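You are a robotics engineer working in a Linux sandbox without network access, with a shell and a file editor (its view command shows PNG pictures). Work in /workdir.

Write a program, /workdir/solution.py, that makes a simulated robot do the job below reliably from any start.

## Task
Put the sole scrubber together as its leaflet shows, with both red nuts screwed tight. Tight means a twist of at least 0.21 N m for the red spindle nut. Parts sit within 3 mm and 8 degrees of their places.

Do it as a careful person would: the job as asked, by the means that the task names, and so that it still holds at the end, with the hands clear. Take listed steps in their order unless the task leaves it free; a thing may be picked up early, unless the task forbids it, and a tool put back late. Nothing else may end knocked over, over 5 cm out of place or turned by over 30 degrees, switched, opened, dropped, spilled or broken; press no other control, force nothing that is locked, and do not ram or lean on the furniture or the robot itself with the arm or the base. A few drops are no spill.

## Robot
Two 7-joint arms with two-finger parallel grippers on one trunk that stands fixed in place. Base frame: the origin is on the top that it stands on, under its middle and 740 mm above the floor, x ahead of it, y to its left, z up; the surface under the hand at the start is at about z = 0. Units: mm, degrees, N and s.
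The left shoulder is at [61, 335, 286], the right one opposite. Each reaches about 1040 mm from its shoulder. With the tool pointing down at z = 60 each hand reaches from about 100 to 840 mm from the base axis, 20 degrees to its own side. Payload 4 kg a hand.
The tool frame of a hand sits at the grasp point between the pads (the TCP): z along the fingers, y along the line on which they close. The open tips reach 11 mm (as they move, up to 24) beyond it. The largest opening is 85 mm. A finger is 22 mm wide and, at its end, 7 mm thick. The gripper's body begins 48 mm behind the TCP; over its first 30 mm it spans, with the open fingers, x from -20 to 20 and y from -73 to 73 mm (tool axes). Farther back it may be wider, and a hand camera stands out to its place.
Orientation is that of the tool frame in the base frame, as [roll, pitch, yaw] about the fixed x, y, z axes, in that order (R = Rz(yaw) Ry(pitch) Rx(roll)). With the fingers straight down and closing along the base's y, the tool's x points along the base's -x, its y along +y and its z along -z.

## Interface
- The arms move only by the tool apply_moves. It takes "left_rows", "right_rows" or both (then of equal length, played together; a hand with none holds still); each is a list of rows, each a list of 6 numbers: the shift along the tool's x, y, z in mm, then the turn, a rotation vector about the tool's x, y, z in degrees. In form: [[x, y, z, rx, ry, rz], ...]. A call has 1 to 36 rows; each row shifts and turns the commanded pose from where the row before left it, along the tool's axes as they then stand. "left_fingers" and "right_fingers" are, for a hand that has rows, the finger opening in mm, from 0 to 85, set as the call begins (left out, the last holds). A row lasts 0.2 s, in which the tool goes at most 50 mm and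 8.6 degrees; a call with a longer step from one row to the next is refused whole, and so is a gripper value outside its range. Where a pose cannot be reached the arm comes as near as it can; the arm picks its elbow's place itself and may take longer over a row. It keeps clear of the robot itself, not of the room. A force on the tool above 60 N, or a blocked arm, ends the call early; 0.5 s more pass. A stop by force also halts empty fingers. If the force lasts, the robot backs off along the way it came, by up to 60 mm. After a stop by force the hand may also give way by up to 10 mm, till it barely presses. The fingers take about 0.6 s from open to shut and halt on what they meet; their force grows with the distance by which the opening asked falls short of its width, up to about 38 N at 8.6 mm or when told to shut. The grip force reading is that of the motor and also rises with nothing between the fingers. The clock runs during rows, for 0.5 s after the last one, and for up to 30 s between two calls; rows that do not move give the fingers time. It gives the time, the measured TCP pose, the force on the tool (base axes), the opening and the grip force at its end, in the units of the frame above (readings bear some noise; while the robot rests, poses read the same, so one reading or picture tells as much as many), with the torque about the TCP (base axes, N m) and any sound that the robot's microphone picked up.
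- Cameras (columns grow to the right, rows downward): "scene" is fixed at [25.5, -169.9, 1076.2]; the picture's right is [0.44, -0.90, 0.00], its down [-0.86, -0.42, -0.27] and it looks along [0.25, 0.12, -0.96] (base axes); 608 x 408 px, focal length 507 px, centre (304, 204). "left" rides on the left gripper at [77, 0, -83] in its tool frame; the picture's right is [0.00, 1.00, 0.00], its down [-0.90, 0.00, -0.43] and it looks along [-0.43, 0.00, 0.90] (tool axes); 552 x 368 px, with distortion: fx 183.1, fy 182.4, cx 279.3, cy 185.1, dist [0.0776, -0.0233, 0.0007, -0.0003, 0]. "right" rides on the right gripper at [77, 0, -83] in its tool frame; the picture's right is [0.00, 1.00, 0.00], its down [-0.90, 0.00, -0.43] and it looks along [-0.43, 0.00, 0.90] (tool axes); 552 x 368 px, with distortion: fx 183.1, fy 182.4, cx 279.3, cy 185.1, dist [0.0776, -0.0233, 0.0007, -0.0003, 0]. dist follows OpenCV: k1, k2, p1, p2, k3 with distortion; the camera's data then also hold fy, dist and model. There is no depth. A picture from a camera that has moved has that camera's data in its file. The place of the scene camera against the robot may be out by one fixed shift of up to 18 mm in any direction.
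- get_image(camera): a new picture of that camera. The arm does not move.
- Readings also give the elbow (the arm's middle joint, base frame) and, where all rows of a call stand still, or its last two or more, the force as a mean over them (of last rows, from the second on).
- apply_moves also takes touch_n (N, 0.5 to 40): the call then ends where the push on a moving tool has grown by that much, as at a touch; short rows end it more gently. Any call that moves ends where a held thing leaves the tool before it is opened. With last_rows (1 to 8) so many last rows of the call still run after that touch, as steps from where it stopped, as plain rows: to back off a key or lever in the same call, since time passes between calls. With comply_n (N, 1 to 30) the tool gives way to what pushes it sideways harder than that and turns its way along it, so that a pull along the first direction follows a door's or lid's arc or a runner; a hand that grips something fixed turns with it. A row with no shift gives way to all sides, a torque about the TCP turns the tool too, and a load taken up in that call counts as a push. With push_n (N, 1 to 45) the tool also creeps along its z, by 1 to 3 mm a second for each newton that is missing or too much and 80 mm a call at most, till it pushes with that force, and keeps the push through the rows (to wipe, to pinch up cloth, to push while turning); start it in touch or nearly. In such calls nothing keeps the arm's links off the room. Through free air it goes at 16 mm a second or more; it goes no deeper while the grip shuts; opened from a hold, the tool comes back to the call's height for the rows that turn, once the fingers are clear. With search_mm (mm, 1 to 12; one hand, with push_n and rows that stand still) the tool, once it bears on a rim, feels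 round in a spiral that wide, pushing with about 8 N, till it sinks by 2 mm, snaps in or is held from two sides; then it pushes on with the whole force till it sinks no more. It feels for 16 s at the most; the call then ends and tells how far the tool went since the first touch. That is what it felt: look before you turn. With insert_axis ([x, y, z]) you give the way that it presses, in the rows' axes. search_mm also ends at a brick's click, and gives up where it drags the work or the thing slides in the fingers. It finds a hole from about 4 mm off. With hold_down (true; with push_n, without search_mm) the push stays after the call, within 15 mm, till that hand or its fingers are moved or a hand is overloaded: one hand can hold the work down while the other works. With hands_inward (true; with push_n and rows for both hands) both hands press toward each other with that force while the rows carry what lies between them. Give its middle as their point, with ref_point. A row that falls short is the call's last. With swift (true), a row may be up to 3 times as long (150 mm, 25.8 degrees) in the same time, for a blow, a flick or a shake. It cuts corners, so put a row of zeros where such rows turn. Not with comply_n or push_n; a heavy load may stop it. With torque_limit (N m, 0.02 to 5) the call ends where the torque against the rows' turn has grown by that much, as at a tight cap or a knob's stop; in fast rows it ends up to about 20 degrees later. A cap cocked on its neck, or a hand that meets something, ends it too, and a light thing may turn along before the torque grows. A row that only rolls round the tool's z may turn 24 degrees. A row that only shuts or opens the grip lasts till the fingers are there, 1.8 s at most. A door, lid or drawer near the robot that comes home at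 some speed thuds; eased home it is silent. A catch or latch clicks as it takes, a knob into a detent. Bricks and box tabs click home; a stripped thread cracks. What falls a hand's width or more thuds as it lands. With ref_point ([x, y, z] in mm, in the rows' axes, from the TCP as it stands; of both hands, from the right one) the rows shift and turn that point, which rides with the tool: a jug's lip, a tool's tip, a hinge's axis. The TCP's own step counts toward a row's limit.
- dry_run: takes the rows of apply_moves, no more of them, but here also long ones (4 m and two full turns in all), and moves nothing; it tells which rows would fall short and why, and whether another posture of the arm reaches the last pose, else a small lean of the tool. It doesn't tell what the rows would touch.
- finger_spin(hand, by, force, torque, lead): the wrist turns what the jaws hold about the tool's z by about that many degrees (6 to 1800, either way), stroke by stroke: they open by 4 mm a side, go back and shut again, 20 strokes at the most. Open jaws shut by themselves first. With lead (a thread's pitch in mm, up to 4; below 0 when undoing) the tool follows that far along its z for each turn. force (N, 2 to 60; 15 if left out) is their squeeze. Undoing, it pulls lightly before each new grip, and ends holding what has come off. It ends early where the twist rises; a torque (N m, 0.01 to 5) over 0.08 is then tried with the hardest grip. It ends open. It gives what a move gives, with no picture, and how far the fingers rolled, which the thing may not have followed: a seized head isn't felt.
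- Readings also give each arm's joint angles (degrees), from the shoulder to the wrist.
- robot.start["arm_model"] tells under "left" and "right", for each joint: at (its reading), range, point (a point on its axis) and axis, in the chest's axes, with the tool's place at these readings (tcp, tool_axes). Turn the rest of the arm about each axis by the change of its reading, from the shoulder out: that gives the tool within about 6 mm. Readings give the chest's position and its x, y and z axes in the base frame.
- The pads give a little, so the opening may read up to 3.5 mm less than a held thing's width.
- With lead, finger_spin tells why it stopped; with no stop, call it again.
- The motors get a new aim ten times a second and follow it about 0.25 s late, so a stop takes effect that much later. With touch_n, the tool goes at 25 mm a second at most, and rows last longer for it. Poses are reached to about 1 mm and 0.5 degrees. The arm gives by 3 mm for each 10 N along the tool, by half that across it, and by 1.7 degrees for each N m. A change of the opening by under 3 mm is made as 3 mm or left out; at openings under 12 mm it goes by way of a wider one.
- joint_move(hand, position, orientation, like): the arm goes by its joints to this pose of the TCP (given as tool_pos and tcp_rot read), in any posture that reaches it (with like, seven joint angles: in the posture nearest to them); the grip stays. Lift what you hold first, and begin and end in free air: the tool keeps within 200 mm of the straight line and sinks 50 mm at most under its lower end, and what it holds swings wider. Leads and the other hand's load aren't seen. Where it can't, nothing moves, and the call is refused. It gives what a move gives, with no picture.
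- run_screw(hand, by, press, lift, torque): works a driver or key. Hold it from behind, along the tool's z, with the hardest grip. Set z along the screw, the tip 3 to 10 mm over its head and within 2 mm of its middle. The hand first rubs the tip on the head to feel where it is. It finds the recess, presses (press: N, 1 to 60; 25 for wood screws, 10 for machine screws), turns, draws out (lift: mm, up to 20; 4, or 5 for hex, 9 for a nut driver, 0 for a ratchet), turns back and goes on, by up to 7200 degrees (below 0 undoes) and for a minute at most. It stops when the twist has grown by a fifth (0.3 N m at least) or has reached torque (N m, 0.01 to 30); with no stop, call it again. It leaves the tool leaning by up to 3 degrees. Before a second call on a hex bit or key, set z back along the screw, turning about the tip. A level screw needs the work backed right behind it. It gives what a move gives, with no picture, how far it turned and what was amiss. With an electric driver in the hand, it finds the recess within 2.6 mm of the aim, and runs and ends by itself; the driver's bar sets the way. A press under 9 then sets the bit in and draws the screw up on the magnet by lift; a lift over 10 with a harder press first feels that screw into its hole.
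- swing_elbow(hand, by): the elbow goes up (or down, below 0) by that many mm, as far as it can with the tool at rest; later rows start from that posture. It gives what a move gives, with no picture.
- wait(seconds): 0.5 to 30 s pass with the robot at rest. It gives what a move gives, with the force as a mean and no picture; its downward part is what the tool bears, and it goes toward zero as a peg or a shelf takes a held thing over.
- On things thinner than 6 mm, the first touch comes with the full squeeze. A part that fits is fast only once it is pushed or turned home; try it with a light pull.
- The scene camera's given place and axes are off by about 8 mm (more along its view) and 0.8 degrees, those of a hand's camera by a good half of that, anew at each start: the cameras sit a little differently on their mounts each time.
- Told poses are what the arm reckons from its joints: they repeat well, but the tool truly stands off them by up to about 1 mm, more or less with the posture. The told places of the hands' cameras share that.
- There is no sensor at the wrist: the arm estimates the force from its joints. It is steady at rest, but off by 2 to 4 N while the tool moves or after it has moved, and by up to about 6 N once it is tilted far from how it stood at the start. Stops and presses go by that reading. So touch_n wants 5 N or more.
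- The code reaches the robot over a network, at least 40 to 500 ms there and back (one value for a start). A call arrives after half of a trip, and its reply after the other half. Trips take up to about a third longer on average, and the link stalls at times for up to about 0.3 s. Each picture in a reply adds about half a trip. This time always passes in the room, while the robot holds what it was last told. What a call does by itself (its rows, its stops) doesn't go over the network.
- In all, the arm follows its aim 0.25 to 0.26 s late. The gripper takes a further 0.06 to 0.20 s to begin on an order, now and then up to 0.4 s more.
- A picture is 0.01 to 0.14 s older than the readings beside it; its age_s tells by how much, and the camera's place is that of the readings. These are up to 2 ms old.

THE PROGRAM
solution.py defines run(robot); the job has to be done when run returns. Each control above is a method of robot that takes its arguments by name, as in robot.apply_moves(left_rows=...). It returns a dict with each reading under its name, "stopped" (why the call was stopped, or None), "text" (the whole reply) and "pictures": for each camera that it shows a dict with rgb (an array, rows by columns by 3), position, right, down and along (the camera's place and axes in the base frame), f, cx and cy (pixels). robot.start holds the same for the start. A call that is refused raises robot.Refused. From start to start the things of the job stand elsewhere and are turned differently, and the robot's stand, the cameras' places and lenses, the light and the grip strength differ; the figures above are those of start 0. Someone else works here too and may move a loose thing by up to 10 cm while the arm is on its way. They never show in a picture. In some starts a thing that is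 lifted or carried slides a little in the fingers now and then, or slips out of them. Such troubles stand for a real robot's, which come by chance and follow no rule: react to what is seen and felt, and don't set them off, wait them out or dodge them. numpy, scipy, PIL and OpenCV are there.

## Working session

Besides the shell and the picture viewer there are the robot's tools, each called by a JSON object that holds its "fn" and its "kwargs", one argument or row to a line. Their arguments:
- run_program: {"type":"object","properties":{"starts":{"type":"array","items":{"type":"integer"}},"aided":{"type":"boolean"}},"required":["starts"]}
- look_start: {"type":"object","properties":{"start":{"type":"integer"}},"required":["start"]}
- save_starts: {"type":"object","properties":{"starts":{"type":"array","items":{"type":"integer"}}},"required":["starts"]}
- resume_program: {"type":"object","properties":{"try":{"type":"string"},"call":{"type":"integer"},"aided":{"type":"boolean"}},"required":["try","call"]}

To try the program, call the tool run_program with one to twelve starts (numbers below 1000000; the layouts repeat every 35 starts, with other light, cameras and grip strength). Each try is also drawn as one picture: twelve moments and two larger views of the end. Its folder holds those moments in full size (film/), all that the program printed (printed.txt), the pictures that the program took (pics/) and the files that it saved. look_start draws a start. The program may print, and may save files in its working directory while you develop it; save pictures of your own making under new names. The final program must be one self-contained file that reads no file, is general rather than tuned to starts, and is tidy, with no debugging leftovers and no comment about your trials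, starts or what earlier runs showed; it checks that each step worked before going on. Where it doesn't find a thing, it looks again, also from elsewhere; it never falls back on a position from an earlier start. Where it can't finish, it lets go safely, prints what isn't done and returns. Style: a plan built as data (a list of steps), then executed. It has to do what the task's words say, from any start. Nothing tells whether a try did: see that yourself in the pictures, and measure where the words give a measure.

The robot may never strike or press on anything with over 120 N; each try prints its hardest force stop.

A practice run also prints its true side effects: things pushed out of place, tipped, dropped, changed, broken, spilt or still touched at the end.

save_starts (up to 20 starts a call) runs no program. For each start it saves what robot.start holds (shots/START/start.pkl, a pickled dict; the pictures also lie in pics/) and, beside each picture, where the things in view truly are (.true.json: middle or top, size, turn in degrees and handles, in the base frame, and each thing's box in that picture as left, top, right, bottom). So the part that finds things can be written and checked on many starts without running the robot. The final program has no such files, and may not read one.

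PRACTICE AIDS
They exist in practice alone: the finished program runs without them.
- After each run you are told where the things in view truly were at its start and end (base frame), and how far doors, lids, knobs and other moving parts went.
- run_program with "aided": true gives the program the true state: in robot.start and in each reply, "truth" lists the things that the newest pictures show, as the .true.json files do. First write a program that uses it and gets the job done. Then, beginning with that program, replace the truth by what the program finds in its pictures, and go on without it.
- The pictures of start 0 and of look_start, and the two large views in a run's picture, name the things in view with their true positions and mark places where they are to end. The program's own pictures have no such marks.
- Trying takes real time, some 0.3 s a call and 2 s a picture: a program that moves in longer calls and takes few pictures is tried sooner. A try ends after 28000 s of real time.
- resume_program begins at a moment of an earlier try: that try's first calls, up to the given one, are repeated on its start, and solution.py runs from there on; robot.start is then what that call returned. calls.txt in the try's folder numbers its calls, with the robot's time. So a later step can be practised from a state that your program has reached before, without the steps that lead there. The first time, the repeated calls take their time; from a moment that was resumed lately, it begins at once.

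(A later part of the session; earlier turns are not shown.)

```bash
cd /workdir; cat src/f_hand.py; sed -n 1,200p src/g_plan.py
```

```text
# ---------------------------------------------------------------- driving a hand

class Setback(Exception):
    """Something did not go as planned; the step can be tried anew."""


class Slip(Setback):
    """A part has left the fingers."""


@dataclass
class Load:
    part: "Part"
    hold: Pose  # the tool's pose in the part's frame
    width: float


class Hand:
    """One arm with its gripper and camera, as the program drives it."""

    def __init__(self, robot, name):
        self.robot, self.name = robot, name
        self.arm = Arm(robot.start, name)
        self.bound_for = None  # the posture of its last swing
        self.read(robot.start)
        self.aim = self.tool  # the commanded pose, from which rows go on
        self.trail = []  # the poses by which the hand gets back from its work into free air
        self.load = None
        self.parked = False
        self.eye = Eye(robot.start["pictures"][name], self.tool)

    def read(self, reply):
        rotation = Rotation.from_euler("xyz", reply[f"{self.name}_tcp_rot"], degrees=True)
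        self.tool = Pose(np.array(reply[f"{self.name}_tool_pos"], float), rotation.as_matrix())
        self.joints = np.array(reply[f"{self.name}_joint angles"], float)
        self.width = reply[f"{self.name}_width"]
        self.stopped = reply["stopped"] or ""
        if "blocked" in self.stopped and self.bound_for is not None:
            self.arm.shunned.append(self.bound_for)

    @property
    def foot(self):
        """The height of its load's foot."""
        return (self.tool * self.load.hold.inverse()).p[2]

    def holds(self, width):
        return max(width - 4, 2) < self.width < width + 6.5

    def check_load(self, since):
        """Make sure that the fingers still have what they had at that place."""
        if self.load and not self.holds(self.load.width):
            part = self.load.part
            part.lose(since)
            self.let_go()
            raise Slip(f"the {part.name} has slipped out of the fingers")

    def look(self):
        return View(self.eye, self.robot.get_image(camera=self.name)["pictures"][self.name]["rgb"], self.tool)

    def swing(self, joints, back=True):
        """Go to a posture by the joints; where something stops the arm, it goes back by a leg."""
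        self.bound_for = joints
        for leg in self.arm.legs(self.joints, joints):
            start, goal = self.joints, self.arm.links(leg)[2]
            angles = Rotation.from_matrix(goal.R).as_euler("xyz", degrees=True)
            try:
                self.read(self.robot.joint_move(hand=self.name, position=goal.p.tolist(), orientation=angles.tolist(),
                                                like=leg.tolist()))
            except self.robot.Refused as refusal:
                self.arm.shunned += [(start + leg) / 2, joints]
                raise Setback(f"a move was refused: {refusal}") from refusal
            stopped, arrived = self.stopped, not self.stopped and np.linalg.norm(self.tool.p - goal.p) < 4
            self.aim, self.parked = goal if arrived else self.tool, False
            self.check_load(self.arm.links(start)[2].p)
            if not arrived:
                if back:
                    self.swing(start, back=False)
                raise Setback(f"the arm did not arrive: {stopped}")

    def can_follow(self, tools):
        rows = [start.step_to(goal).tolist() for start, goal in zip([self.aim] + tools, tools)]
        return "fall short" not in self.robot.dry_run(**{f"{self.name}_rows": rows})["text"]

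    def slide(self, goal, step=30.0, roll=6.0, opening=None, **options):
        """Go straight to a pose; true if the tool got there with no stop."""
        start = self.aim
        way, twist = goal.p - start.p, start.step_to(goal)[3:]
        count = int(np.clip(np.ceil(max(np.linalg.norm(way) / step, np.linalg.norm(twist) / roll)), 1, 36))
        axes = [start.nudged([0, 0, 0, *twist * k / count]).R for k in range(count)]
        options[f"{self.name}_rows"] = [[*(R.T @ way / count).tolist(), *(twist / count).tolist()] for R in axes]
        if opening is not None:
            options[f"{self.name}_fingers"] = float(opening)
        self.read(self.robot.apply_moves(**options))
        arrived = not self.stopped and np.linalg.norm(self.tool.p - goal.p) < 5
        if arrived:
            self.aim = goal
        elif "row's line" in self.stopped:
            share = np.clip((self.tool.p - start.p) @ way / max(way @ way, 1e-9), 0, 1)
            self.aim = start.nudged([*start.R.T @ way * share, *twist * share])
        else:
            self.aim = self.tool
        self.check_load(start.p)
        return arrived

    def move(self, goal, **options):
        """Like slide, but it has to get there; a miss with no stop is made good once."""
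        if not self.slide(goal, **options) and (self.stopped or not self.slide(goal, **options)):
            raise Setback(f"the tool did not arrive: {self.stopped or 'it fell short'}")

    def rise(self):
        """Go back up the trail."""
        while self.trail:
            goal = self.trail.pop()
            if goal.p[2] > self.aim.p[2] + 1:
                self.move(goal, touch_n=20)

    def grip(self, opening):
        self.slide(self.aim, opening=opening)

    def let_go(self):
        width, self.load = self.load.width, None
        self.grip(min(width + RELEASE, 85))

    def unload(self):
        """Set the load down on whatever is under it."""
        above = self.aim
        self.slide(above.shifted(UP * -above.p[2]), step=8, touch_n=6)
        self.let_go()
        self.slide(above, touch_n=12)

    def stroke(self, start, angle, roll, twist):
        """Take hold of the nut at this pose, turn it on and let go; true if this twist stopped the turn."""
        width = KINDS["nut"].width
        self.aim = self.aim.shifted(UP * (self.tool.p - self.aim.p))  # the arm follows the thread down by itself
        self.move(start, roll=15)
        self.grip(0)
        held = self.holds(width)
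        if held:
            self.slide(start.nudged([0, 0, THREAD_PITCH * angle / 360, 0, 0, angle]), roll=roll, torque_limit=twist)
        borne = "torque grew" in self.stopped
        self.grip(width + SPARE)
        if not held:
            raise Slip("the fingers did not close well on the nut")
        return borne


# ---------------------------------------------------------------- choosing grasps and ways

PARK = np.array([0.0, -10, 0, 40, 0, 50, 90])
LEANS = range(-40, 61, 10)
NEAR = 50.0  # from where the hand has its last look at a part
HOVER_Z = 180.0  # of a part's foot over the housing
LOWEST_ON_SPINDLE = 75.0  # any lower and the spindle's pin would meet the palm
HANDY = level_grid(np.arange(160, 560, 40), np.arange(-440, 441, 40), 0.0).reshape(-1, 3)  # places in easy reach
DETOUR = 30.0  # the cost of a move that only takes a part to a handier place
SPARE, RELEASE = 16.0, 11.0  # how much wider than a part the fingers come down on it, and leave it


def tip_reach(opening):
    """How far the fingertips stand beyond the TCP."""
    return np.interp(opening, [10, 30, 40, 50, 55, 65, 75, 85], [24.5, 23.7, 22.6, 21.1, 20.1, 17.8, 14.8, 11.0])


@cache
def hand_balls(opening):
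    """Balls that cover the hand: rows of x, y, z in the tool's axes and radius."""
    tip, half = tip_reach(opening), opening / 2
    knuckle = [np.interp(opening, [0, 50, 85], values) for values in ([55, 61, 62], [-64, -76, -87])]
    finger = np.array([(x, half + 3.5, tip - 3.5, 3.5) for x in (-7.5, 0, 7.5)]
                      + [(x, half + out, tip - back, out) for x in (-5, 5) for out, back in ((6, 19), (8, 36))]
                      + [(x, y, z, 11) for x in (-6, 6) for y, z in np.linspace((half + 15, tip - 50), knuckle, 4)]
                      + [(0, 0.6 * half + 8, -52, 20), (0, 30, -88, 24), (56, 11, -146, 18), (56, 32, -146, 18)])
    body = ([(0, 0, -68, 21), (-41, 0, -95, 19), (-41, 0, -110, 19), (82, 0, -99, 21), (55, 0, -116, 11)]
            + [(0, 0, -z, 42 if z < 220 else 47) for z in range(120, 320, 30)])
    return np.r_[finger, finger * [1, -1, 1, 1], body]


def load_balls(load):
    """Balls that cover the hand together with the edges of its load."""
    points = load.hold.inverse()(load.part.kind.edges)
    return np.r_[hand_balls(load.width), np.c_[points, np.ones(len(points))]]


def clearance(arm, postures, balls, solids):
    """For each posture, the least gap between the solids or the bench and the arm with these balls on its tool."""
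    points = []
    for joints in postures:
        elbow, wrist, tool = arm.links(joints)
        points.append(np.r_[tool(balls[:, :3]), np.linspace(wrist, elbow, 7), np.linspace(elbow, arm.shoulder, 9)[:5]])
    points, radii = np.array(points), np.r_[balls[:, 3], np.full(12, 50.0)]
    over_bench = np.where(radii > 10, points[..., 2], np.inf)  # the fingers may come near it
    links = np.arange(len(radii)) >= len(balls)
    return (np.min([over_bench] + [solid.distance(points) - solid.berth * links for solid in solids], 0) - radii).min(1)


def room(arm, tools, balls, solids):
    """The clearance along a row of tool poses; far below zero if the arm can't follow them smoothly."""
    postures = arm.follow(tools)
    return clearance(arm, postures, balls, solids).min() if postures else -999.0


def awkwardness(arm, tool):
    """Grows where the wrist is nearly straight, turned over or near the end of its spin."""
    joints = arm.posture(tool)
    if joints is None:
        return 999.0
    roll, tip, spin = np.abs(joints[4:])
    return max(30 - tip, 0) / 5 + max(roll - 60, 0) / 25 + (spin / 150) ** 4


def lowering(kind, seat, hold):
    """Tool poses on the way from over the housing down to where a part is let go."""
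    lowest = max(seat.p[2], LOWEST_ON_SPINDLE * kind.round)
    return [seat.shifted(UP * (z - seat.p[2])) * hold for z in np.linspace(HOVER_Z, lowest, 4)]


def descent(tool):
    return [tool.shifted(UP * above) for above in (150, 110, 70, 35, 0)]


def approach(tool, last=NEAR, shift=UP * 100):
    """Poses from free air to a tool pose: down by this shift, then a last stretch along the fingers."""
    near = tool.shifted(-last * tool.R[:, 2])
    return [near.shifted(by) for by in (shift + UP * (NEAR - last), shift * [1, 1, 0] + UP * 25)] + [near, tool]


def finely(tools):
    """The same way with two more poses on each stretch."""
    return [Pose(p, a.R) for a, b in zip(tools, tools[1:]) for p in np.linspace(a.p, b.p, 4)[:3]] + tools[-1:]


def best_of(options, cost, merit, cap, floor=-150.0):
    """The option whose capped merit less its cost is highest, and that score; None if all are under the floor."""
    best, top = None, floor
    for price, option in sorted(((cost(option), option) for option in options), key=lambda pair: pair[0]):
        if cap - price <= top:
            break
        score = min(merit(option), cap) - price
        if score > top:
            best, top = option, score
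    return best, top


def best_approach(arm, tool, balls, solids, last):
    """The approach to a tool pose that slants off what is near, and leaves the most room."""
    def merit(shift):
        postures = arm.follow(finely(approach(tool, last, shift)))
        if not postures:
            return -999.0
        gaps = clearance(arm, postures, balls, solids)
        return min(gaps[:4].min(), 18) + 0.3 * min(gaps[0], 40) + 3 * min(gaps.min() - min(gaps[-1], 6), 0)

    shifts = [shift for top in (100, 160) for shift in [UP * top, *circle(25, top, 8)[0], *circle(50, top, 8)[0]]]
    best = best_of(shifts, lambda shift: 0.05 * np.hypot(*shift[:2]) + 0.02 * shift[2], merit, 30)[0]
    return approach(tool, last, shifts[0] if best is None else best)


@dataclass(eq=False)
class Part:
    name: str
    pose: Pose = None  # None while it isn't known where the part is
    mounted: bool = False
    tries: list = field(default_factory=list)  # the grasps that were tried on it
    lost_at: np.ndarray = None  # where it went missing, till it has been looked for

    def lose(self, place):
        self.pose, self.mounted, self.lost_at = None, False, place

    @property
    def kind(self):
        return KINDS[self.name]

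    @property
    def ready(self):
        """Whether it stands upright on the bench."""
        return self.pose.upright and self.pose.p[2] < 2

    def pinches(self):
        """The ways to close the pads on it: along which of its own axes (None for any level line), and the hand's yaw."""
        if self.kind.round and abs(self.pose.R[2, 2]) > 0.97:
            return [(None, yaw) for yaw in range(0, 360, 5)]
        return [(axis, np.degrees(np.arctan2(*self.pose.R[1::-1, axis])) + side)
                for axis, side in product((1, 2), (-90, 90)) if abs(self.pose.R[2, axis]) < 0.7]


@dataclass
class Grasp:
    hand: Hand
    part: Part
    axis: int
    yaw: float
    lean: float
    spare: float

    @property
    def by_foot(self):
        """A guard on its side is pinched above its plate by the foot, as the plate's thin edge gives no hold."""
        return self.part.name == "guard" and self.axis == 2 and abs(self.part.pose.R[2, 1]) > 0.7

    @property
    def width(self):
        kind = self.part.kind
        return kind.slabs[0][2] if self.by_foot else kind.height if self.axis == 2 else kind.width

    @property
    def opening(self):
        return self.width + self.spare

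    def tool(self):
        """The tool's pose with the pads on the part."""
        part, kind, pose = self.part, self.part.kind, self.part.pose
        closing = turn("z", self.yaw)[:, 1]
        if self.axis:
            closing = pose.R[:, self.axis] * np.sign(pose.R[:, self.axis] @ closing)
        ahead = unit(np.cross(closing, UP))
        axes = np.c_[ahead, closing, np.cross(ahead, closing)] @ pointing_down(0, self.lean)
        tip = tip_reach(self.width)
        pinch = axes @ [-4 * np.clip(self.lean / 20, -1, 1), 0, tip - 6]
        drop = -tip * axes[2, 2] + 11 * abs(axes[2, 0]) + (self.width / 2 + 5) * abs(axes[2, 1])
        middle = pose([0, 0, self.width / 2 if self.axis == 2 else max(kind.height / 2, kind.floor + 2)])
        floor = max(kind.bottom(pose), 0) + (kind.floor if part.ready else 1.5)
        tips = floor if part.ready else max(floor, middle[2] + (1 if self.by_foot else -8))
        return Pose(np.array([middle[0] - pinch[0], middle[1] - pinch[1], tips + drop]), axes)

    def load(self):
        hold = self.part.pose.inverse() * self.tool()
        if not self.axis and not self.part.kind.period:  # it has no front, so its y may be counted along the pads
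            hold = Pose.flat(0, 0, 0, np.degrees(np.arctan2(*hold.R[:2, 1]))) * hold
        return Load(self.part, hold, self.width)

    def likeness(self, other):
        unlike = abs(wrap(other.yaw - self.yaw)) / 40 + abs(other.lean - self.lean) / 20 + abs(other.spare - self.spare) / 8
        return np.exp(-unlike) * (other.hand is self.hand)

    def cost(self):
        """Prefer an upright and wide open hand, a short reach, the arm at work already, and no repeat of a failure."""
        repeats = sum(3 + 7 * self.likeness(other) for other in self.part.tries)
        offset, tool = self.part.pose.p - self.hand.arm.shoulder, self.tool()
        return (0.15 * abs(self.lean) + 0.15 * max(-self.lean, 0) + 0.6 * (SPARE - self.spare)
                + 0.006 * np.hypot(*offset[:2]) + repeats + 1.0 * self.hand.parked + awkwardness(self.hand.arm, tool))


class Bench:
    """What is known of the bench: the housing as each arm reckons it, the parts, and all else as solids."""

    def __init__(self, hands):
```

```bash
cd /workdir; sed -n 200,345p src/g_plan.py
```

```text
    def __init__(self, hands):
        self.hands, self.housing, self.others = hands, {}, []
        self.parts = [Part(name) for action, name, _ in PLAN if action == "mount"]

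    def loose(self, name=None):
        return [part for part in self.parts if part.pose and not part.mounted and name in (None, part.name)]

    def solids(self, hand, without=None, axis=None, spindles=(-1, 1)):
        """All that this hand has to keep off, but for one part or what stands on one upright axis."""
        housing = self.housing[hand.name]
        things = [part_solid(part.kind, part.pose) for part in self.parts if part.pose and part is not without]
        things += [Solid.column(housing([0, side * SPINDLE_Y, 0]), 7, PIN_Z) for side in spindles]
        things = [solid for solid in things if axis is None or np.hypot(*(solid.middle - axis)[:2]) > 6]
        bases = [ArmBase(other.arm, 330 if other is hand else 750) for other in self.hands]
        trunk = [Solid.column(np.zeros(2), 62, 135), Solid.column(np.zeros(2), 36, 1100)]
        return things + bases + trunk + [Solid.box(housing, HOUSING_HALF, DECK_Z + 2)] + self.others

    def stack(self, side):
        """The parts on one spindle, from the bottom up."""
        axis = self.housing[HANDS[0]]([0, side * SPINDLE_Y, 0])
        return sorted((part for part in self.parts if part.mounted and np.hypot(*(part.pose.p - axis)[:2]) < 6),
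                      key=lambda part: part.pose.p[2])

    def seat(self, hand, name, side):
        """Where the next part of this name goes."""
        housing = self.housing[hand.name]
        if not KINDS[name].round:
            return housing * Pose.flat(0, side * SLOT_Y, DECK_Z)
        top = COLLAR_Z + sum(part.kind.height for part in self.stack(side))
        return housing * Pose.flat(0, side * SPINDLE_Y, THREAD_Z if name == "nut" else top)

    def seating(self, hand, load, side):
        """The best of the turns in which a load fits its seat, and its score."""
        kind, seat = load.part.kind, self.seat(hand, load.part.name, side)
        balls, solids = hand_balls(kind.width + RELEASE), self.solids(hand, load.part, seat.p)
        return best_of([seat * Pose.flat(0, 0, 0, yaw) for yaw in np.arange(0, 360, kind.period or 30)],
                       lambda pose: awkwardness(hand.arm, pose * load.hold),
                       lambda pose: room(hand.arm, lowering(kind, pose, load.hold), balls, solids), 6, floor=-20)

    def laying(self, hand, load, foresight=False):
        """The best pose in which to set a load down on a free patch, if possible nearer to upright, and its score.

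        With foresight, the pose also has to allow the next quarter turn.
        """
        part, balls, solids = load.part, hand_balls(min(load.width + RELEASE, 85)), self.solids(hand, load.part)
        spare = np.min([solid.distance(HANDY) for solid in solids], 0) - np.hypot(*part.kind.half)
        worth = np.minimum(spare, 60) - 0.03 * np.linalg.norm(HANDY - part.pose.p, axis=1)
        spots, turns, options = [], part.kind.quarter_turns(part.pose.R), []
        for index in np.argsort(-worth):
            if spare[index] > 10 and all(np.linalg.norm(HANDY[index] - HANDY[other]) > 70 for other in spots):
                spots.append(index)
        for rest in part.kind.rests:
            _, tilt, down = rest[2] @ load.hold.R
            if part.kind.quarter_turns(rest) <= turns and abs(tilt) < 0.3 and down < -0.3:
                for index, yaw in product(spots[:10], range(0, 360, 30)):
                    hull = part.kind.hull @ (turn("z", yaw) @ rest).T
                    pose = Pose(HANDY[index] - [*hull.mean(0)[:2], hull[:, 2].min()], turn("z", yaw) @ rest)
                    options.append((pose, 0.05 * (worth.max() - worth[index]) + DETOUR * (part.kind.quarter_turns(rest) == turns > 0)))

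        def merit(option):
            gap = room(hand.arm, descent(option[0] * load.hold), balls, solids) - 8
            if gap < -10 or not foresight or not part.kind.quarter_turns(option[0].R):
                return gap if gap >= -10 else -999.0
            held_at, part.pose = part.pose, option[0]
            then = self.choose_grasp([part], 0)[1]
            part.pose = held_at
            return min(gap, max(then + 10, -30))

        best, score = best_of(options, lambda option: option[1] + awkwardness(hand.arm, option[0] * load.hold), merit, 6)
        return best and best[0], score

    def choose_grasp(self, parts, side):
        """The one of these parts, the arm and the grasp with the most room at both ends, and its score."""
        options = [Grasp(hand, part, axis, yaw, lean, spare)
                   for part, hand, lean, spare in product(parts, self.hands, LEANS, (SPARE, SPARE / 2))
                   for axis, yaw in part.pinches()]
        solids = {(hand, part): self.solids(hand, part) for part, hand in product(parts, self.hands)}

        def merit(grasp):
            hand, part = grasp.hand, grasp.part
            gap = room(hand.arm, finely(approach(grasp.tool())), hand_balls(grasp.opening), solids[hand, part])
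            if gap < (-2 if part.tries else -10):  # the solids are generous, so a tight grasp is worth one try
                return -999.0
            pose, then = self.seating(hand, grasp.load(), side) if part.ready else (None, 0)
            if not pose:
                pose, then = self.laying(hand, grasp.load())
                then -= DETOUR * part.ready
            return min(gap, 14) + 2 * min(gap - 4, 0) + min(then - 5, 0) if pose else -999.0

        return best_of(options, Grasp.cost, merit, 14)

    def choose_drag(self, part):
        """The arm, the pose of its shut fingers on top of a part, and the shift that takes the part best into the open."""
        edges, solids = part.pose(part.kind.edges), {hand: self.solids(hand, part) for hand in self.hands}
        top = np.append(part.pose(part.kind.middle)[:2], edges[:, 2].max())

        def gain(way):
            track = edges + np.linspace(0, 1, 12)[:, None, None] * way
            gaps = np.min([solid.distance(track) for solid in solids[self.hands[0]]], (0, 2))
            return (min(gaps[-1], 30) + 4 * min(gaps.min() - min(gaps[0], 3), 0) - 0.03 * np.linalg.norm(way)
                    - 0.1 * np.hypot(*(HANDY - top - way).T[:2]).min())

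        def merit(option):
            hand, tool, way, _ = option
            return 3 * room(hand.arm, finely(approach(tool) + [tool.shifted(way)]), hand_balls(0), solids[hand])

        ways = sorted((way for length in (60, 120, 200) for way in circle(length, 0, 24)[0]), key=gain)[-8:]
        poses = [(Pose(top, pointing_down(yaw, lean)).nudged([0, 0, -tip_reach(0), 0, 0, 0]), 0.2 * abs(lean))
                 for yaw, lean in product(range(0, 360, 30), LEANS)]
        options = [(hand, tool, way, cost - worth + 0.3 * awkwardness(hand.arm, tool))
                   for hand, (tool, cost), (way, worth) in product(self.hands, poses, zip(ways, map(gain, ways)))]
        best = best_of(options, lambda option: option[3], merit, 24)[0]
        if not best or merit(best) < -12:
            raise Setback(f"the {part.name} lies where the fingers don't get to it")
        return best[:3]

    def route(self, hand, goal):
        """Postures by which the arm swings to a goal posture with room to spare."""
        if not self.others:  # the survey keeps high above the bench
            return [goal]
        arm, start = hand.arm, hand.joints
        balls = load_balls(hand.load) if hand.load else hand_balls(round(hand.width))
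        solids = self.solids(hand, hand.load and hand.load.part)

        def beside(joints):
            shifts = [UP * 70, UP * 160, *circle(110, 90, 8)[0]]
            return [via for via in (arm.posture(arm.links(joints)[2].shifted(by)) for by in shifts) if via is not None]

        def postures(way):
            return np.concatenate([np.linspace(a, b, 2 + int(np.abs(b - a).max() / 4)) for a, b in zip([start] + way, way)])

        def merit(way):
            return clearance(arm, postures(way), balls, solids).min()

        ends = min(*clearance(arm, [start, goal], balls, solids), 30)
        ways = [[goal]] + [[via, goal] for joints in (start, goal, (start + goal) / 2) for via in beside(joints)]
        ways += [[first, second, goal] for first, second in product(beside(start), beside(goal))]
        way = best_of(ways, lambda option: 3 * len(option) + 10 * arm.trespasses(postures(option)), merit, ends - 2)[0]
        if not way or merit(way) < min(ends - 4, 14):
            raise Setback("there is no free way for the arm")
        return way
```

```bash
cd /workdir; cat src/h_job.py
```

```text
# ---------------------------------------------------------------- the job

SURVEY = [  # x, y (outward), z, yaw (outward), lean: views that cover an arm's half of the bench
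    (420, 200, 300, 10, 0), (520, 300, 320, 20, -10), (480, 290, 280, 90, -15), (310, 290, 270, 95, -20),
    (330, 300, 270, 165, -20), (340, 150, 270, 180, 0), (210, 90, 270, 180, -10), (250, 100, 270, 265, -15)]
ROUND_THE_HOUSING = [  # ahead, aside, z, yaw: views for the calibration
    (35, 0, 235, 270), (30, -60, 205, 180), (30, 60, 205, 180), (35, 0, 235, 90), (30, 60, 205, 5), (30, -60, 205, 5)]
SEARCH_PLACES = np.array([(x, y, 0.0) for x, y in [*product((230, 500), (0, -300, 300)), (90, -170), (90, 170)]])
PECKS = {  # for round parts and others: shifts along a part's x and y, and turns, tried where it doesn't go in
    True: [(0, 0, 0), (1, 0, 0), (-1, 0, 0), (0, 1, 0), (0, -1, 0), (0, 0, 6), (0, 0, -6), (1.2, 1.2, 0),
           (-1.2, 1.2, 0), (-1.2, -1.2, 0), (1.2, -1.2, 0), (0, 0, 12), (0, 0, -12)],
    False: [(0, 0, 0), (1, 0, 0), (-1, 0, 0), (0, 1, 0), (0, -1, 0), (2, 0, 0), (-2, 0, 0), (1, 1, 0), (-1, 1, 0),
            (-1, -1, 0), (1, -1, 0), (0, 0, 1.2), (0, 0, -1.2), (3, 0, 0), (-3, 0, 0)]}
# Strokes on a nut: the angle, the angle per row, and the twist (N m) at which the stroke ends.
RUN = (150.0, 15.0, 0.3)  # runs it down; the twist is the 0.21 asked for and a margin for the arm's estimate
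PROOF = (30.0, 3.0, 0.3)  # tries whether it is tight; the estimate is steadier in a slow turn
PULL_UP = (150.0, 15.0, 0.7)  # takes it on as far as even a weak grip can
SQUEEZE = 12.0  # short of a part's width: the full grip, and fingers that miss it don't reach on into the bench
PRESS = 2.5  # how far the fingers are aimed into a part that they drag; the arm's give makes it some 8 N
ATTEMPTS = 12


def area(middle, reach):
    """The x and y of the cells of a map round a place."""
    return [np.arange(centre - half, centre + half, CELL) for centre, half in zip(middle, np.broadcast_to(reach, 2))]


class Job:
    def __init__(self, robot):
        self.hands = [Hand(robot, name) for name in HANDS]
        self.bench = Bench(self.hands)
        self.vain_searches = 0  # after each of them the hands look from other sides

    # ---- moving about

    def park(self, hand):
        if not hand.parked:
            hand.rise()
            for joints in self.bench.route(hand, PARK):
                hand.swing(joints)
            hand.parked = True

    def travel(self, hand, tools):
        """Swing the hand through free air to the first of these poses, ready to go on down through the others."""
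        postures = hand.arm.follow(tools)
        if not postures:
            raise Setback("a pose is out of reach")
        hand.rise()
        for other in self.hands:
            if other is not hand:
                self.park(other)
        for joints in self.bench.route(hand, postures[0]):
            hand.swing(joints)
        if tools[1:] and not hand.can_follow(tools[1:]):
            raise Setback("the arm can't go down there")
        hand.trail = tools[:-1]

    def tour(self, hand, tools):
        """Pictures from those of the poses that the hand gets to."""
        views = []
        for tool in tools:
            with suppress(Setback):
                self.travel(hand, [tool])
                views.append(hand.look())
        return views

    def nearest_hand(self, place):
        return min(self.hands, key=lambda hand: np.linalg.norm(hand.arm.shoulder - place) + 150 * hand.parked)

    # ---- looking

    def overview(self, hand, lift=0):
        side = SIDE[hand.name]
        return self.tour(hand, [Pose(np.array([x, side * y, z + lift]), pointing_down(side * yaw, lean))
                                for x, y, z, yaw, lean in SURVEY])

    def circle_housing(self, hand, housing):
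        side = SIDE[hand.name]
        return self.tour(hand, [Pose((housing * Pose.flat(0, 0, 0, side * yaw))([ahead, side * aside, z]),
                                     pointing_down(housing.yaw + side * yaw)) for ahead, aside, z, yaw in ROUND_THE_HOUSING])

    def look_round(self, place, backs=(-30, 40, 120)):
        """Pictures of a place from several sides, with the tool standing back from it by the first length that fits."""
        hand = self.nearest_hand(place)
        solids, tools = self.bench.solids(hand), []
        for quarter in np.arange(0, 360, 90) + 25 * self.vain_searches:
            options = [Pose(turn("z", quarter + yaw) @ [-back, 0, z] + place * [1, 1, 0], pointing_down(quarter + yaw, lean))
                       for z, lean, back, yaw in product((200, 260), (0, -20, 20), backs, (0, -30, 30))]
            tools += [tool for tool in options if room(hand.arm, [tool], hand_balls(85), solids) > 25][:1]
        hand.rise()
        hand.grip(85)
        return self.tour(hand, tools)

    def survey(self):
        """Calibrate both cameras, and find the housing, the parts and all that is in the way."""
        bench, views, housing = self.bench, [], None
        for hand in self.hands:
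            wide = self.overview(hand)
            hand.eye.balance(wide)
            housing = housing or spot_housing(wide) or spot_housing(self.overview(hand, lift=60))
            if not housing:
                raise Setback("the housing was not found")
            close = self.circle_housing(hand, housing)
            housing, misfit = calibrate(close, housing) if len(close) > 3 else (None, np.inf)
            if misfit > 0.7:
                raise Setback("the views of the housing do not agree")
            bench.housing[hand.name] = housing
            views += wide + close
        self.update(views, *area((380, 0), (400, 620)))
        bench.others = map_bench(views, bench.solids(self.hands[0]))

    def update(self, views, xs, ys):
        """Bring the places of the loose parts in an area up to date; true if any lies elsewhere than thought."""
        bench, news, changed = self.bench, [], False
        fixed = bench.others + [Solid.box(bench.housing[HANDS[0]], HOUSING_HALF, FRAME_Z)]
        unseen = [part for part in bench.parts if not part.mounted]
        for name, rough in spot_parts(views, xs, ys):
            pose = min(solid.distance(rough.p) for solid in fixed) > -8 and sight(views, name, rough)
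            same = [part for part in bench.loose(name) if pose and np.linalg.norm(part.pose.p - pose.p) < 15]
            unseen = [part for part in unseen if part not in same]
            if pose and not same:
                news.append((name, pose))

        def may_be_at(part, pose):
            if not part.pose:
                return len(views) > 1
            return (np.linalg.norm(part.pose.p - pose.p) < 140 and showing(views, part.pose(part.kind.middle))
                    and not sight(views, part.name, part.pose))

        for name, pose in news:
            part = next((part for part in unseen if part.name == name and may_be_at(part, pose)), None)
            if part:
                part.pose, changed = pose, True
                unseen.remove(part)
        return changed

    def search(self, part):
        """Look for a part, however it lies: round the place where it went missing, then farther off."""
        last, part.lost_at = part.lost_at, None
        places = SEARCH_PLACES if last is None else [last, *sorted(SEARCH_PLACES, key=lambda p: np.linalg.norm(p - last))]
        for place in places:
            views = self.look_round(place)
            if len(views) > 1:
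                self.update(views, *area(place, 260))
                rest = (self.bench.solids(self.hands[0], part, spindles=()),
                        [other.pose for other in self.bench.parts if other.pose and other is not part and other.kind is part.kind])
                for rough in [part.pose] if part.pose else spot_lost(views, part.name, *area(place, 260), *rest):
                    middle = rough(part.kind.middle)
                    near = showing(views, middle) + self.look_round(middle, backs=(60, 20, -30, 120))
                    part.pose = next(spot_lost(near, part.name, *area(middle, 60), *rest), part.pose)
                    if part.pose:
                        return
        self.vain_searches += 1

    # ---- handling

    def confirm(self, grasp, close):
        """Measure the part from where the hand is, and make sure that nothing round it has been moved."""
        part = grasp.part
        if not part.ready:  # it has just been measured from all round
            return part.pose
        view = grasp.hand.look()
        pose = sight([view], part.name, part.pose) if close or view.shows(part.pose(part.kind.hull)).all() else part.pose
        if not pose:
            part.lose(part.pose.p)
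            raise Setback(f"the {part.name} was not seen where it lay")
        planned, part.pose = grasp.tool(), pose
        if not part.ready or np.abs(planned.step_to(grasp.tool())).max() > 8:
            part.tries = []
            raise Setback(f"the {part.name} has been moved")
        if self.update([view], *area(pose.p, 160)):
            raise Setback("a part has been moved")
        return pose

    @staticmethod
    def take(grasp):
        """Shut the fingers on the part, and see how it sits between them."""
        hand, part, load = grasp.hand, grasp.part, grasp.load()
        hand.grip(max(load.width - SQUEEZE, 0))
        if not hand.holds(load.width):
            hand.grip(grasp.opening)
            part.lose(part.pose.p)
            raise Setback(f"the fingers did not close well on the {part.name}")
        pose, closing = hand.tool * load.hold.inverse(), hand.tool.R[:, 1]
        if part.ready and part.kind.round:
            seen, support = measure([hand.look()], part.name, part.pose)
            if support > SEEN and seen.upright and abs(closing @ (seen.p - pose.p)) < 1.5:
                part.pose = seen
        if part.ready:  # the pads have brought it to their middle, and squared it unless it is round
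            centred = part.pose.p + closing * (closing @ (pose.p - part.pose.p))
            pose = Pose.flat(*centred[:2], 0, (part.pose if part.kind.round else pose).yaw)
        part.pose, hand.load = pose, Load(part, pose.inverse() * hand.tool, load.width)

    def pick(self, grasp):
        """Take a part and lift it into free air."""
        hand, part = grasp.hand, grasp.part
        opening, solids = grasp.opening, self.bench.solids(hand, part)
        part.tries.append(grasp)
        hand.grip(opening)
        self.travel(hand, best_approach(hand.arm, grasp.tool(), hand_balls(opening), solids, NEAR))
        hand.grip(85)
        sightings = [part.pose, self.confirm(grasp, close=False)]
        for tool in hand.trail[1:]:
            hand.move(tool, opening=opening, touch_n=12)
        sightings.append(self.confirm(grasp, close=True))
        if not part.kind.round:  # nothing will centre it lengthwise, so go by the middle one of the sightings
            length = part.pose.R[:, 0]
            part.pose = part.pose.shifted(length * np.median([length @ (pose.p - part.pose.p) for pose in sightings]))
        if not hand.slide(grasp.tool(), step=5, touch_n=8) and np.linalg.norm(hand.tool.p - grasp.tool().p) > 5:
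            raise Setback(f"the fingers met something on their way to the {part.name}")
        self.take(grasp)
        hand.trail = best_approach(hand.arm, hand.aim, load_balls(hand.load), solids, 12)[:-1]
        hand.rise()

    def set_down(self, hand):
        """Lay what the hand holds on a free patch of the bench, or else back where it lay."""
        part = hand.load.part
        pose = self.bench.laying(hand, hand.load, foresight=True)[0] or part.pose
        tool = pose * hand.load.hold
        self.travel(hand, descent(tool))
        hand.move(tool.shifted(UP * 20), touch_n=10)
        hand.slide(tool.shifted(UP * -4), step=2, touch_n=6)
        hand.let_go()
        part.lose(pose(part.kind.middle))
        part.tries = []
        hand.rise()

    def drag(self, part):
        """Draw a part that the fingers can't get round into the open, by pressing on its top."""
        hand, tool, way = self.bench.choose_drag(part)
        bottom = tool.shifted(UP * (2 - np.ptp(part.pose(part.kind.hull)[:, 2])))
        hand.rise()
        hand.grip(0)
        self.travel(hand, best_approach(hand.arm, tool, hand_balls(0), self.bench.solids(hand, part), 12))
        part.lose(part.pose(part.kind.middle) + way / 2)
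        part.tries = []
        for pose in hand.trail[1:]:
            hand.move(pose, touch_n=10)
        if not hand.slide(bottom, step=1.5, touch_n=6):
            hand.slide(hand.aim.shifted(UP * -PRESS))
            hand.slide(hand.aim.shifted(way), step=6, touch_n=20)
            hand.trail = best_approach(hand.arm, hand.aim, hand_balls(0), self.bench.solids(hand), 12)[:-1]
        hand.rise()

    @staticmethod
    def insert(hand, seat):
        """Lower the load into its seat, feeling round where it lands on an edge, and let it go."""
        def tool(z, peck):
            return seat * Pose.flat(peck[0], peck[1], z - seat.p[2], peck[2]) * load.hold

        load, kind = hand.load, hand.load.part.kind
        rim, aside = (PIN_Z, 8) if kind.round else (FRAME_Z, 3)
        ledge = SHOULDER_Z if kind.period == 90 else rim  # the lowest edge on which it may catch
        lowest = max(seat.p[2], LOWEST_ON_SPINDLE * kind.round)

        # Setting it on the rim first levels it, and tells how far it has slid down in the fingers.
        beside = [*aside * load.hold.R[:2, 1], 0]
        hand.move(tool(rim + 14, beside), touch_n=12)
        hand.slide(tool(rim - 5, beside), step=1.5, touch_n=6 if kind.round else 9)
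        if hand.foot > rim + 10:
            raise Setback("the part meets something above its seat")
        load.hold = load.hold.shifted(UP * max(hand.foot - rim, -1))

        for (scale, force), steps in product(((1, 5 + kind.round), (0.5, 11)), PECKS[kind.round]):
            peck = scale * np.array(steps)
            hand.move(tool(hand.foot + 4, peck), touch_n=15)
            hand.slide(tool(lowest - 3 * (lowest == seat.p[2]), peck), step=1.0 + kind.round, touch_n=force)
            if hand.foot < min(lowest + 9, ledge - 1.5):
                return hand.let_go()
        raise Setback("the part does not go into its seat")

    def fetch(self, name, side):
        """Pick up a part of this name, after standing upright on the bench all that has fallen. Returns the hand."""
        bench = self.bench
        for _ in range(8):
            for part in bench.parts:
                if not part.pose and (part.lost_at is not None or part.name == name and not bench.loose(name)):
                    self.search(part)
            parts = [part for part in bench.loose() if not part.ready][:1] or bench.loose(name)
            if not parts:
                raise Setback(f"no {name} was found")
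            grasp = bench.choose_grasp(parts, side)[0]
            if not grasp or len(grasp.part.tries) > 2:
                self.drag(grasp.part if grasp else parts[0])
                continue
            fits = grasp.part.ready and bench.seating(grasp.hand, grasp.load(), side)[0]
            self.pick(grasp)
            if fits:
                return grasp.hand
            self.set_down(grasp.hand)
        raise Setback(f"the {name} does not come to stand upright")

    def mount(self, name, side):
        """Put a part of this name in its seat, unless one that is missing is seen to have got there."""
        part = next((part for part in self.bench.parts if part.name == name and not part.pose), None)
        seat = self.bench.seat(self.hands[0], name, side)
        if not part or not on_seat(self.look_round(seat.p), name, seat):
            hand = self.fetch(name, side)
            part, seat = hand.load.part, self.bench.seating(hand, hand.load, side)[0]
            if not seat:
                raise Setback(f"the {name} can't be set in as it is held")
            self.travel(hand, lowering(part.kind, seat, hand.load.hold))
            del hand.trail[1:]
            self.insert(hand, seat)
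            part.lose(seat.p)
            hand.rise()
            if not on_seat([hand.look()], name, seat):
                raise Setback(f"the {name} is not in its seat")
        part.pose, part.mounted = seat, True

    def tighten(self, name, side):
        """Run the nut down stroke by stroke, until it lies on the stack and bears the twist again and again."""
        if self.bench.stack(side)[-1].name != name:
            self.mount(name, side)
        *_, below, nut = self.bench.stack(side)
        hand, top = self.nearest_hand(nut.pose.p), below.pose.p[2] + below.kind.height
        home = self.bench.housing[hand.name] * Pose.flat(0, side * SPINDLE_Y, top)
        x, y, _ = home.p - hand.arm.shoulder
        tool = Pose(home([0, 0, 3 + tip_reach(nut.width)]), pointing_down(np.degrees(np.arctan2(y, x)) + 180))
        start = tool.nudged([0, 0, 0, 0, 0, -RUN[0] / 2])
        self.travel(hand, [tool.shifted(UP * 55), tool])
        hand.grip(nut.width + SPARE)
        hand.move(tool, step=5, touch_n=8)
        tight = False
        with suppress(Slip):
            tight = any(hand.stroke(start, *RUN) and sum(hand.stroke(start, *PROOF) for _ in range(4)) >= 3
                        for _ in range(24))
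            for _ in range(6 * tight):
                hand.stroke(start, *PULL_UP)
        hand.rise()
        if not (tight and (on_seat([hand.look()], name, home) or on_seat(self.look_round(home.p), name, home))):
            nut.lose(home.p)
            raise Setback("the nut does not come tight on its stack")
        nut.pose = home

    def recover(self):
        """Get into free air, and lay down what is still held."""
        for hand in self.hands:
            hand.rise()
            if hand.load:
                self.set_down(hand)

    def attempt(self, action, *details):
        """Carry out one step, anew after each setback; returns what kept it from being done, if anything."""
        trouble = None
        for _ in range(ATTEMPTS):
            try:
                self.recover()
                return getattr(self, action)(*details)
            except Setback as setback:
                trouble = setback
        return trouble


def run(robot):
    job = Job(robot)
    steps = [("survey",)] + PLAN
    for index, step in enumerate(steps):
        trouble = job.attempt(*step)
        if trouble:
            print(f"Stopped, as {trouble}. Not done: {steps[index:]}")
            break
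    else:
        print("The sole scrubber is put together and both nuts are tight.")
    for hand in job.hands:
        if job.attempt("park", hand) and hand.load:
            with suppress(Setback):
                hand.unload()
```

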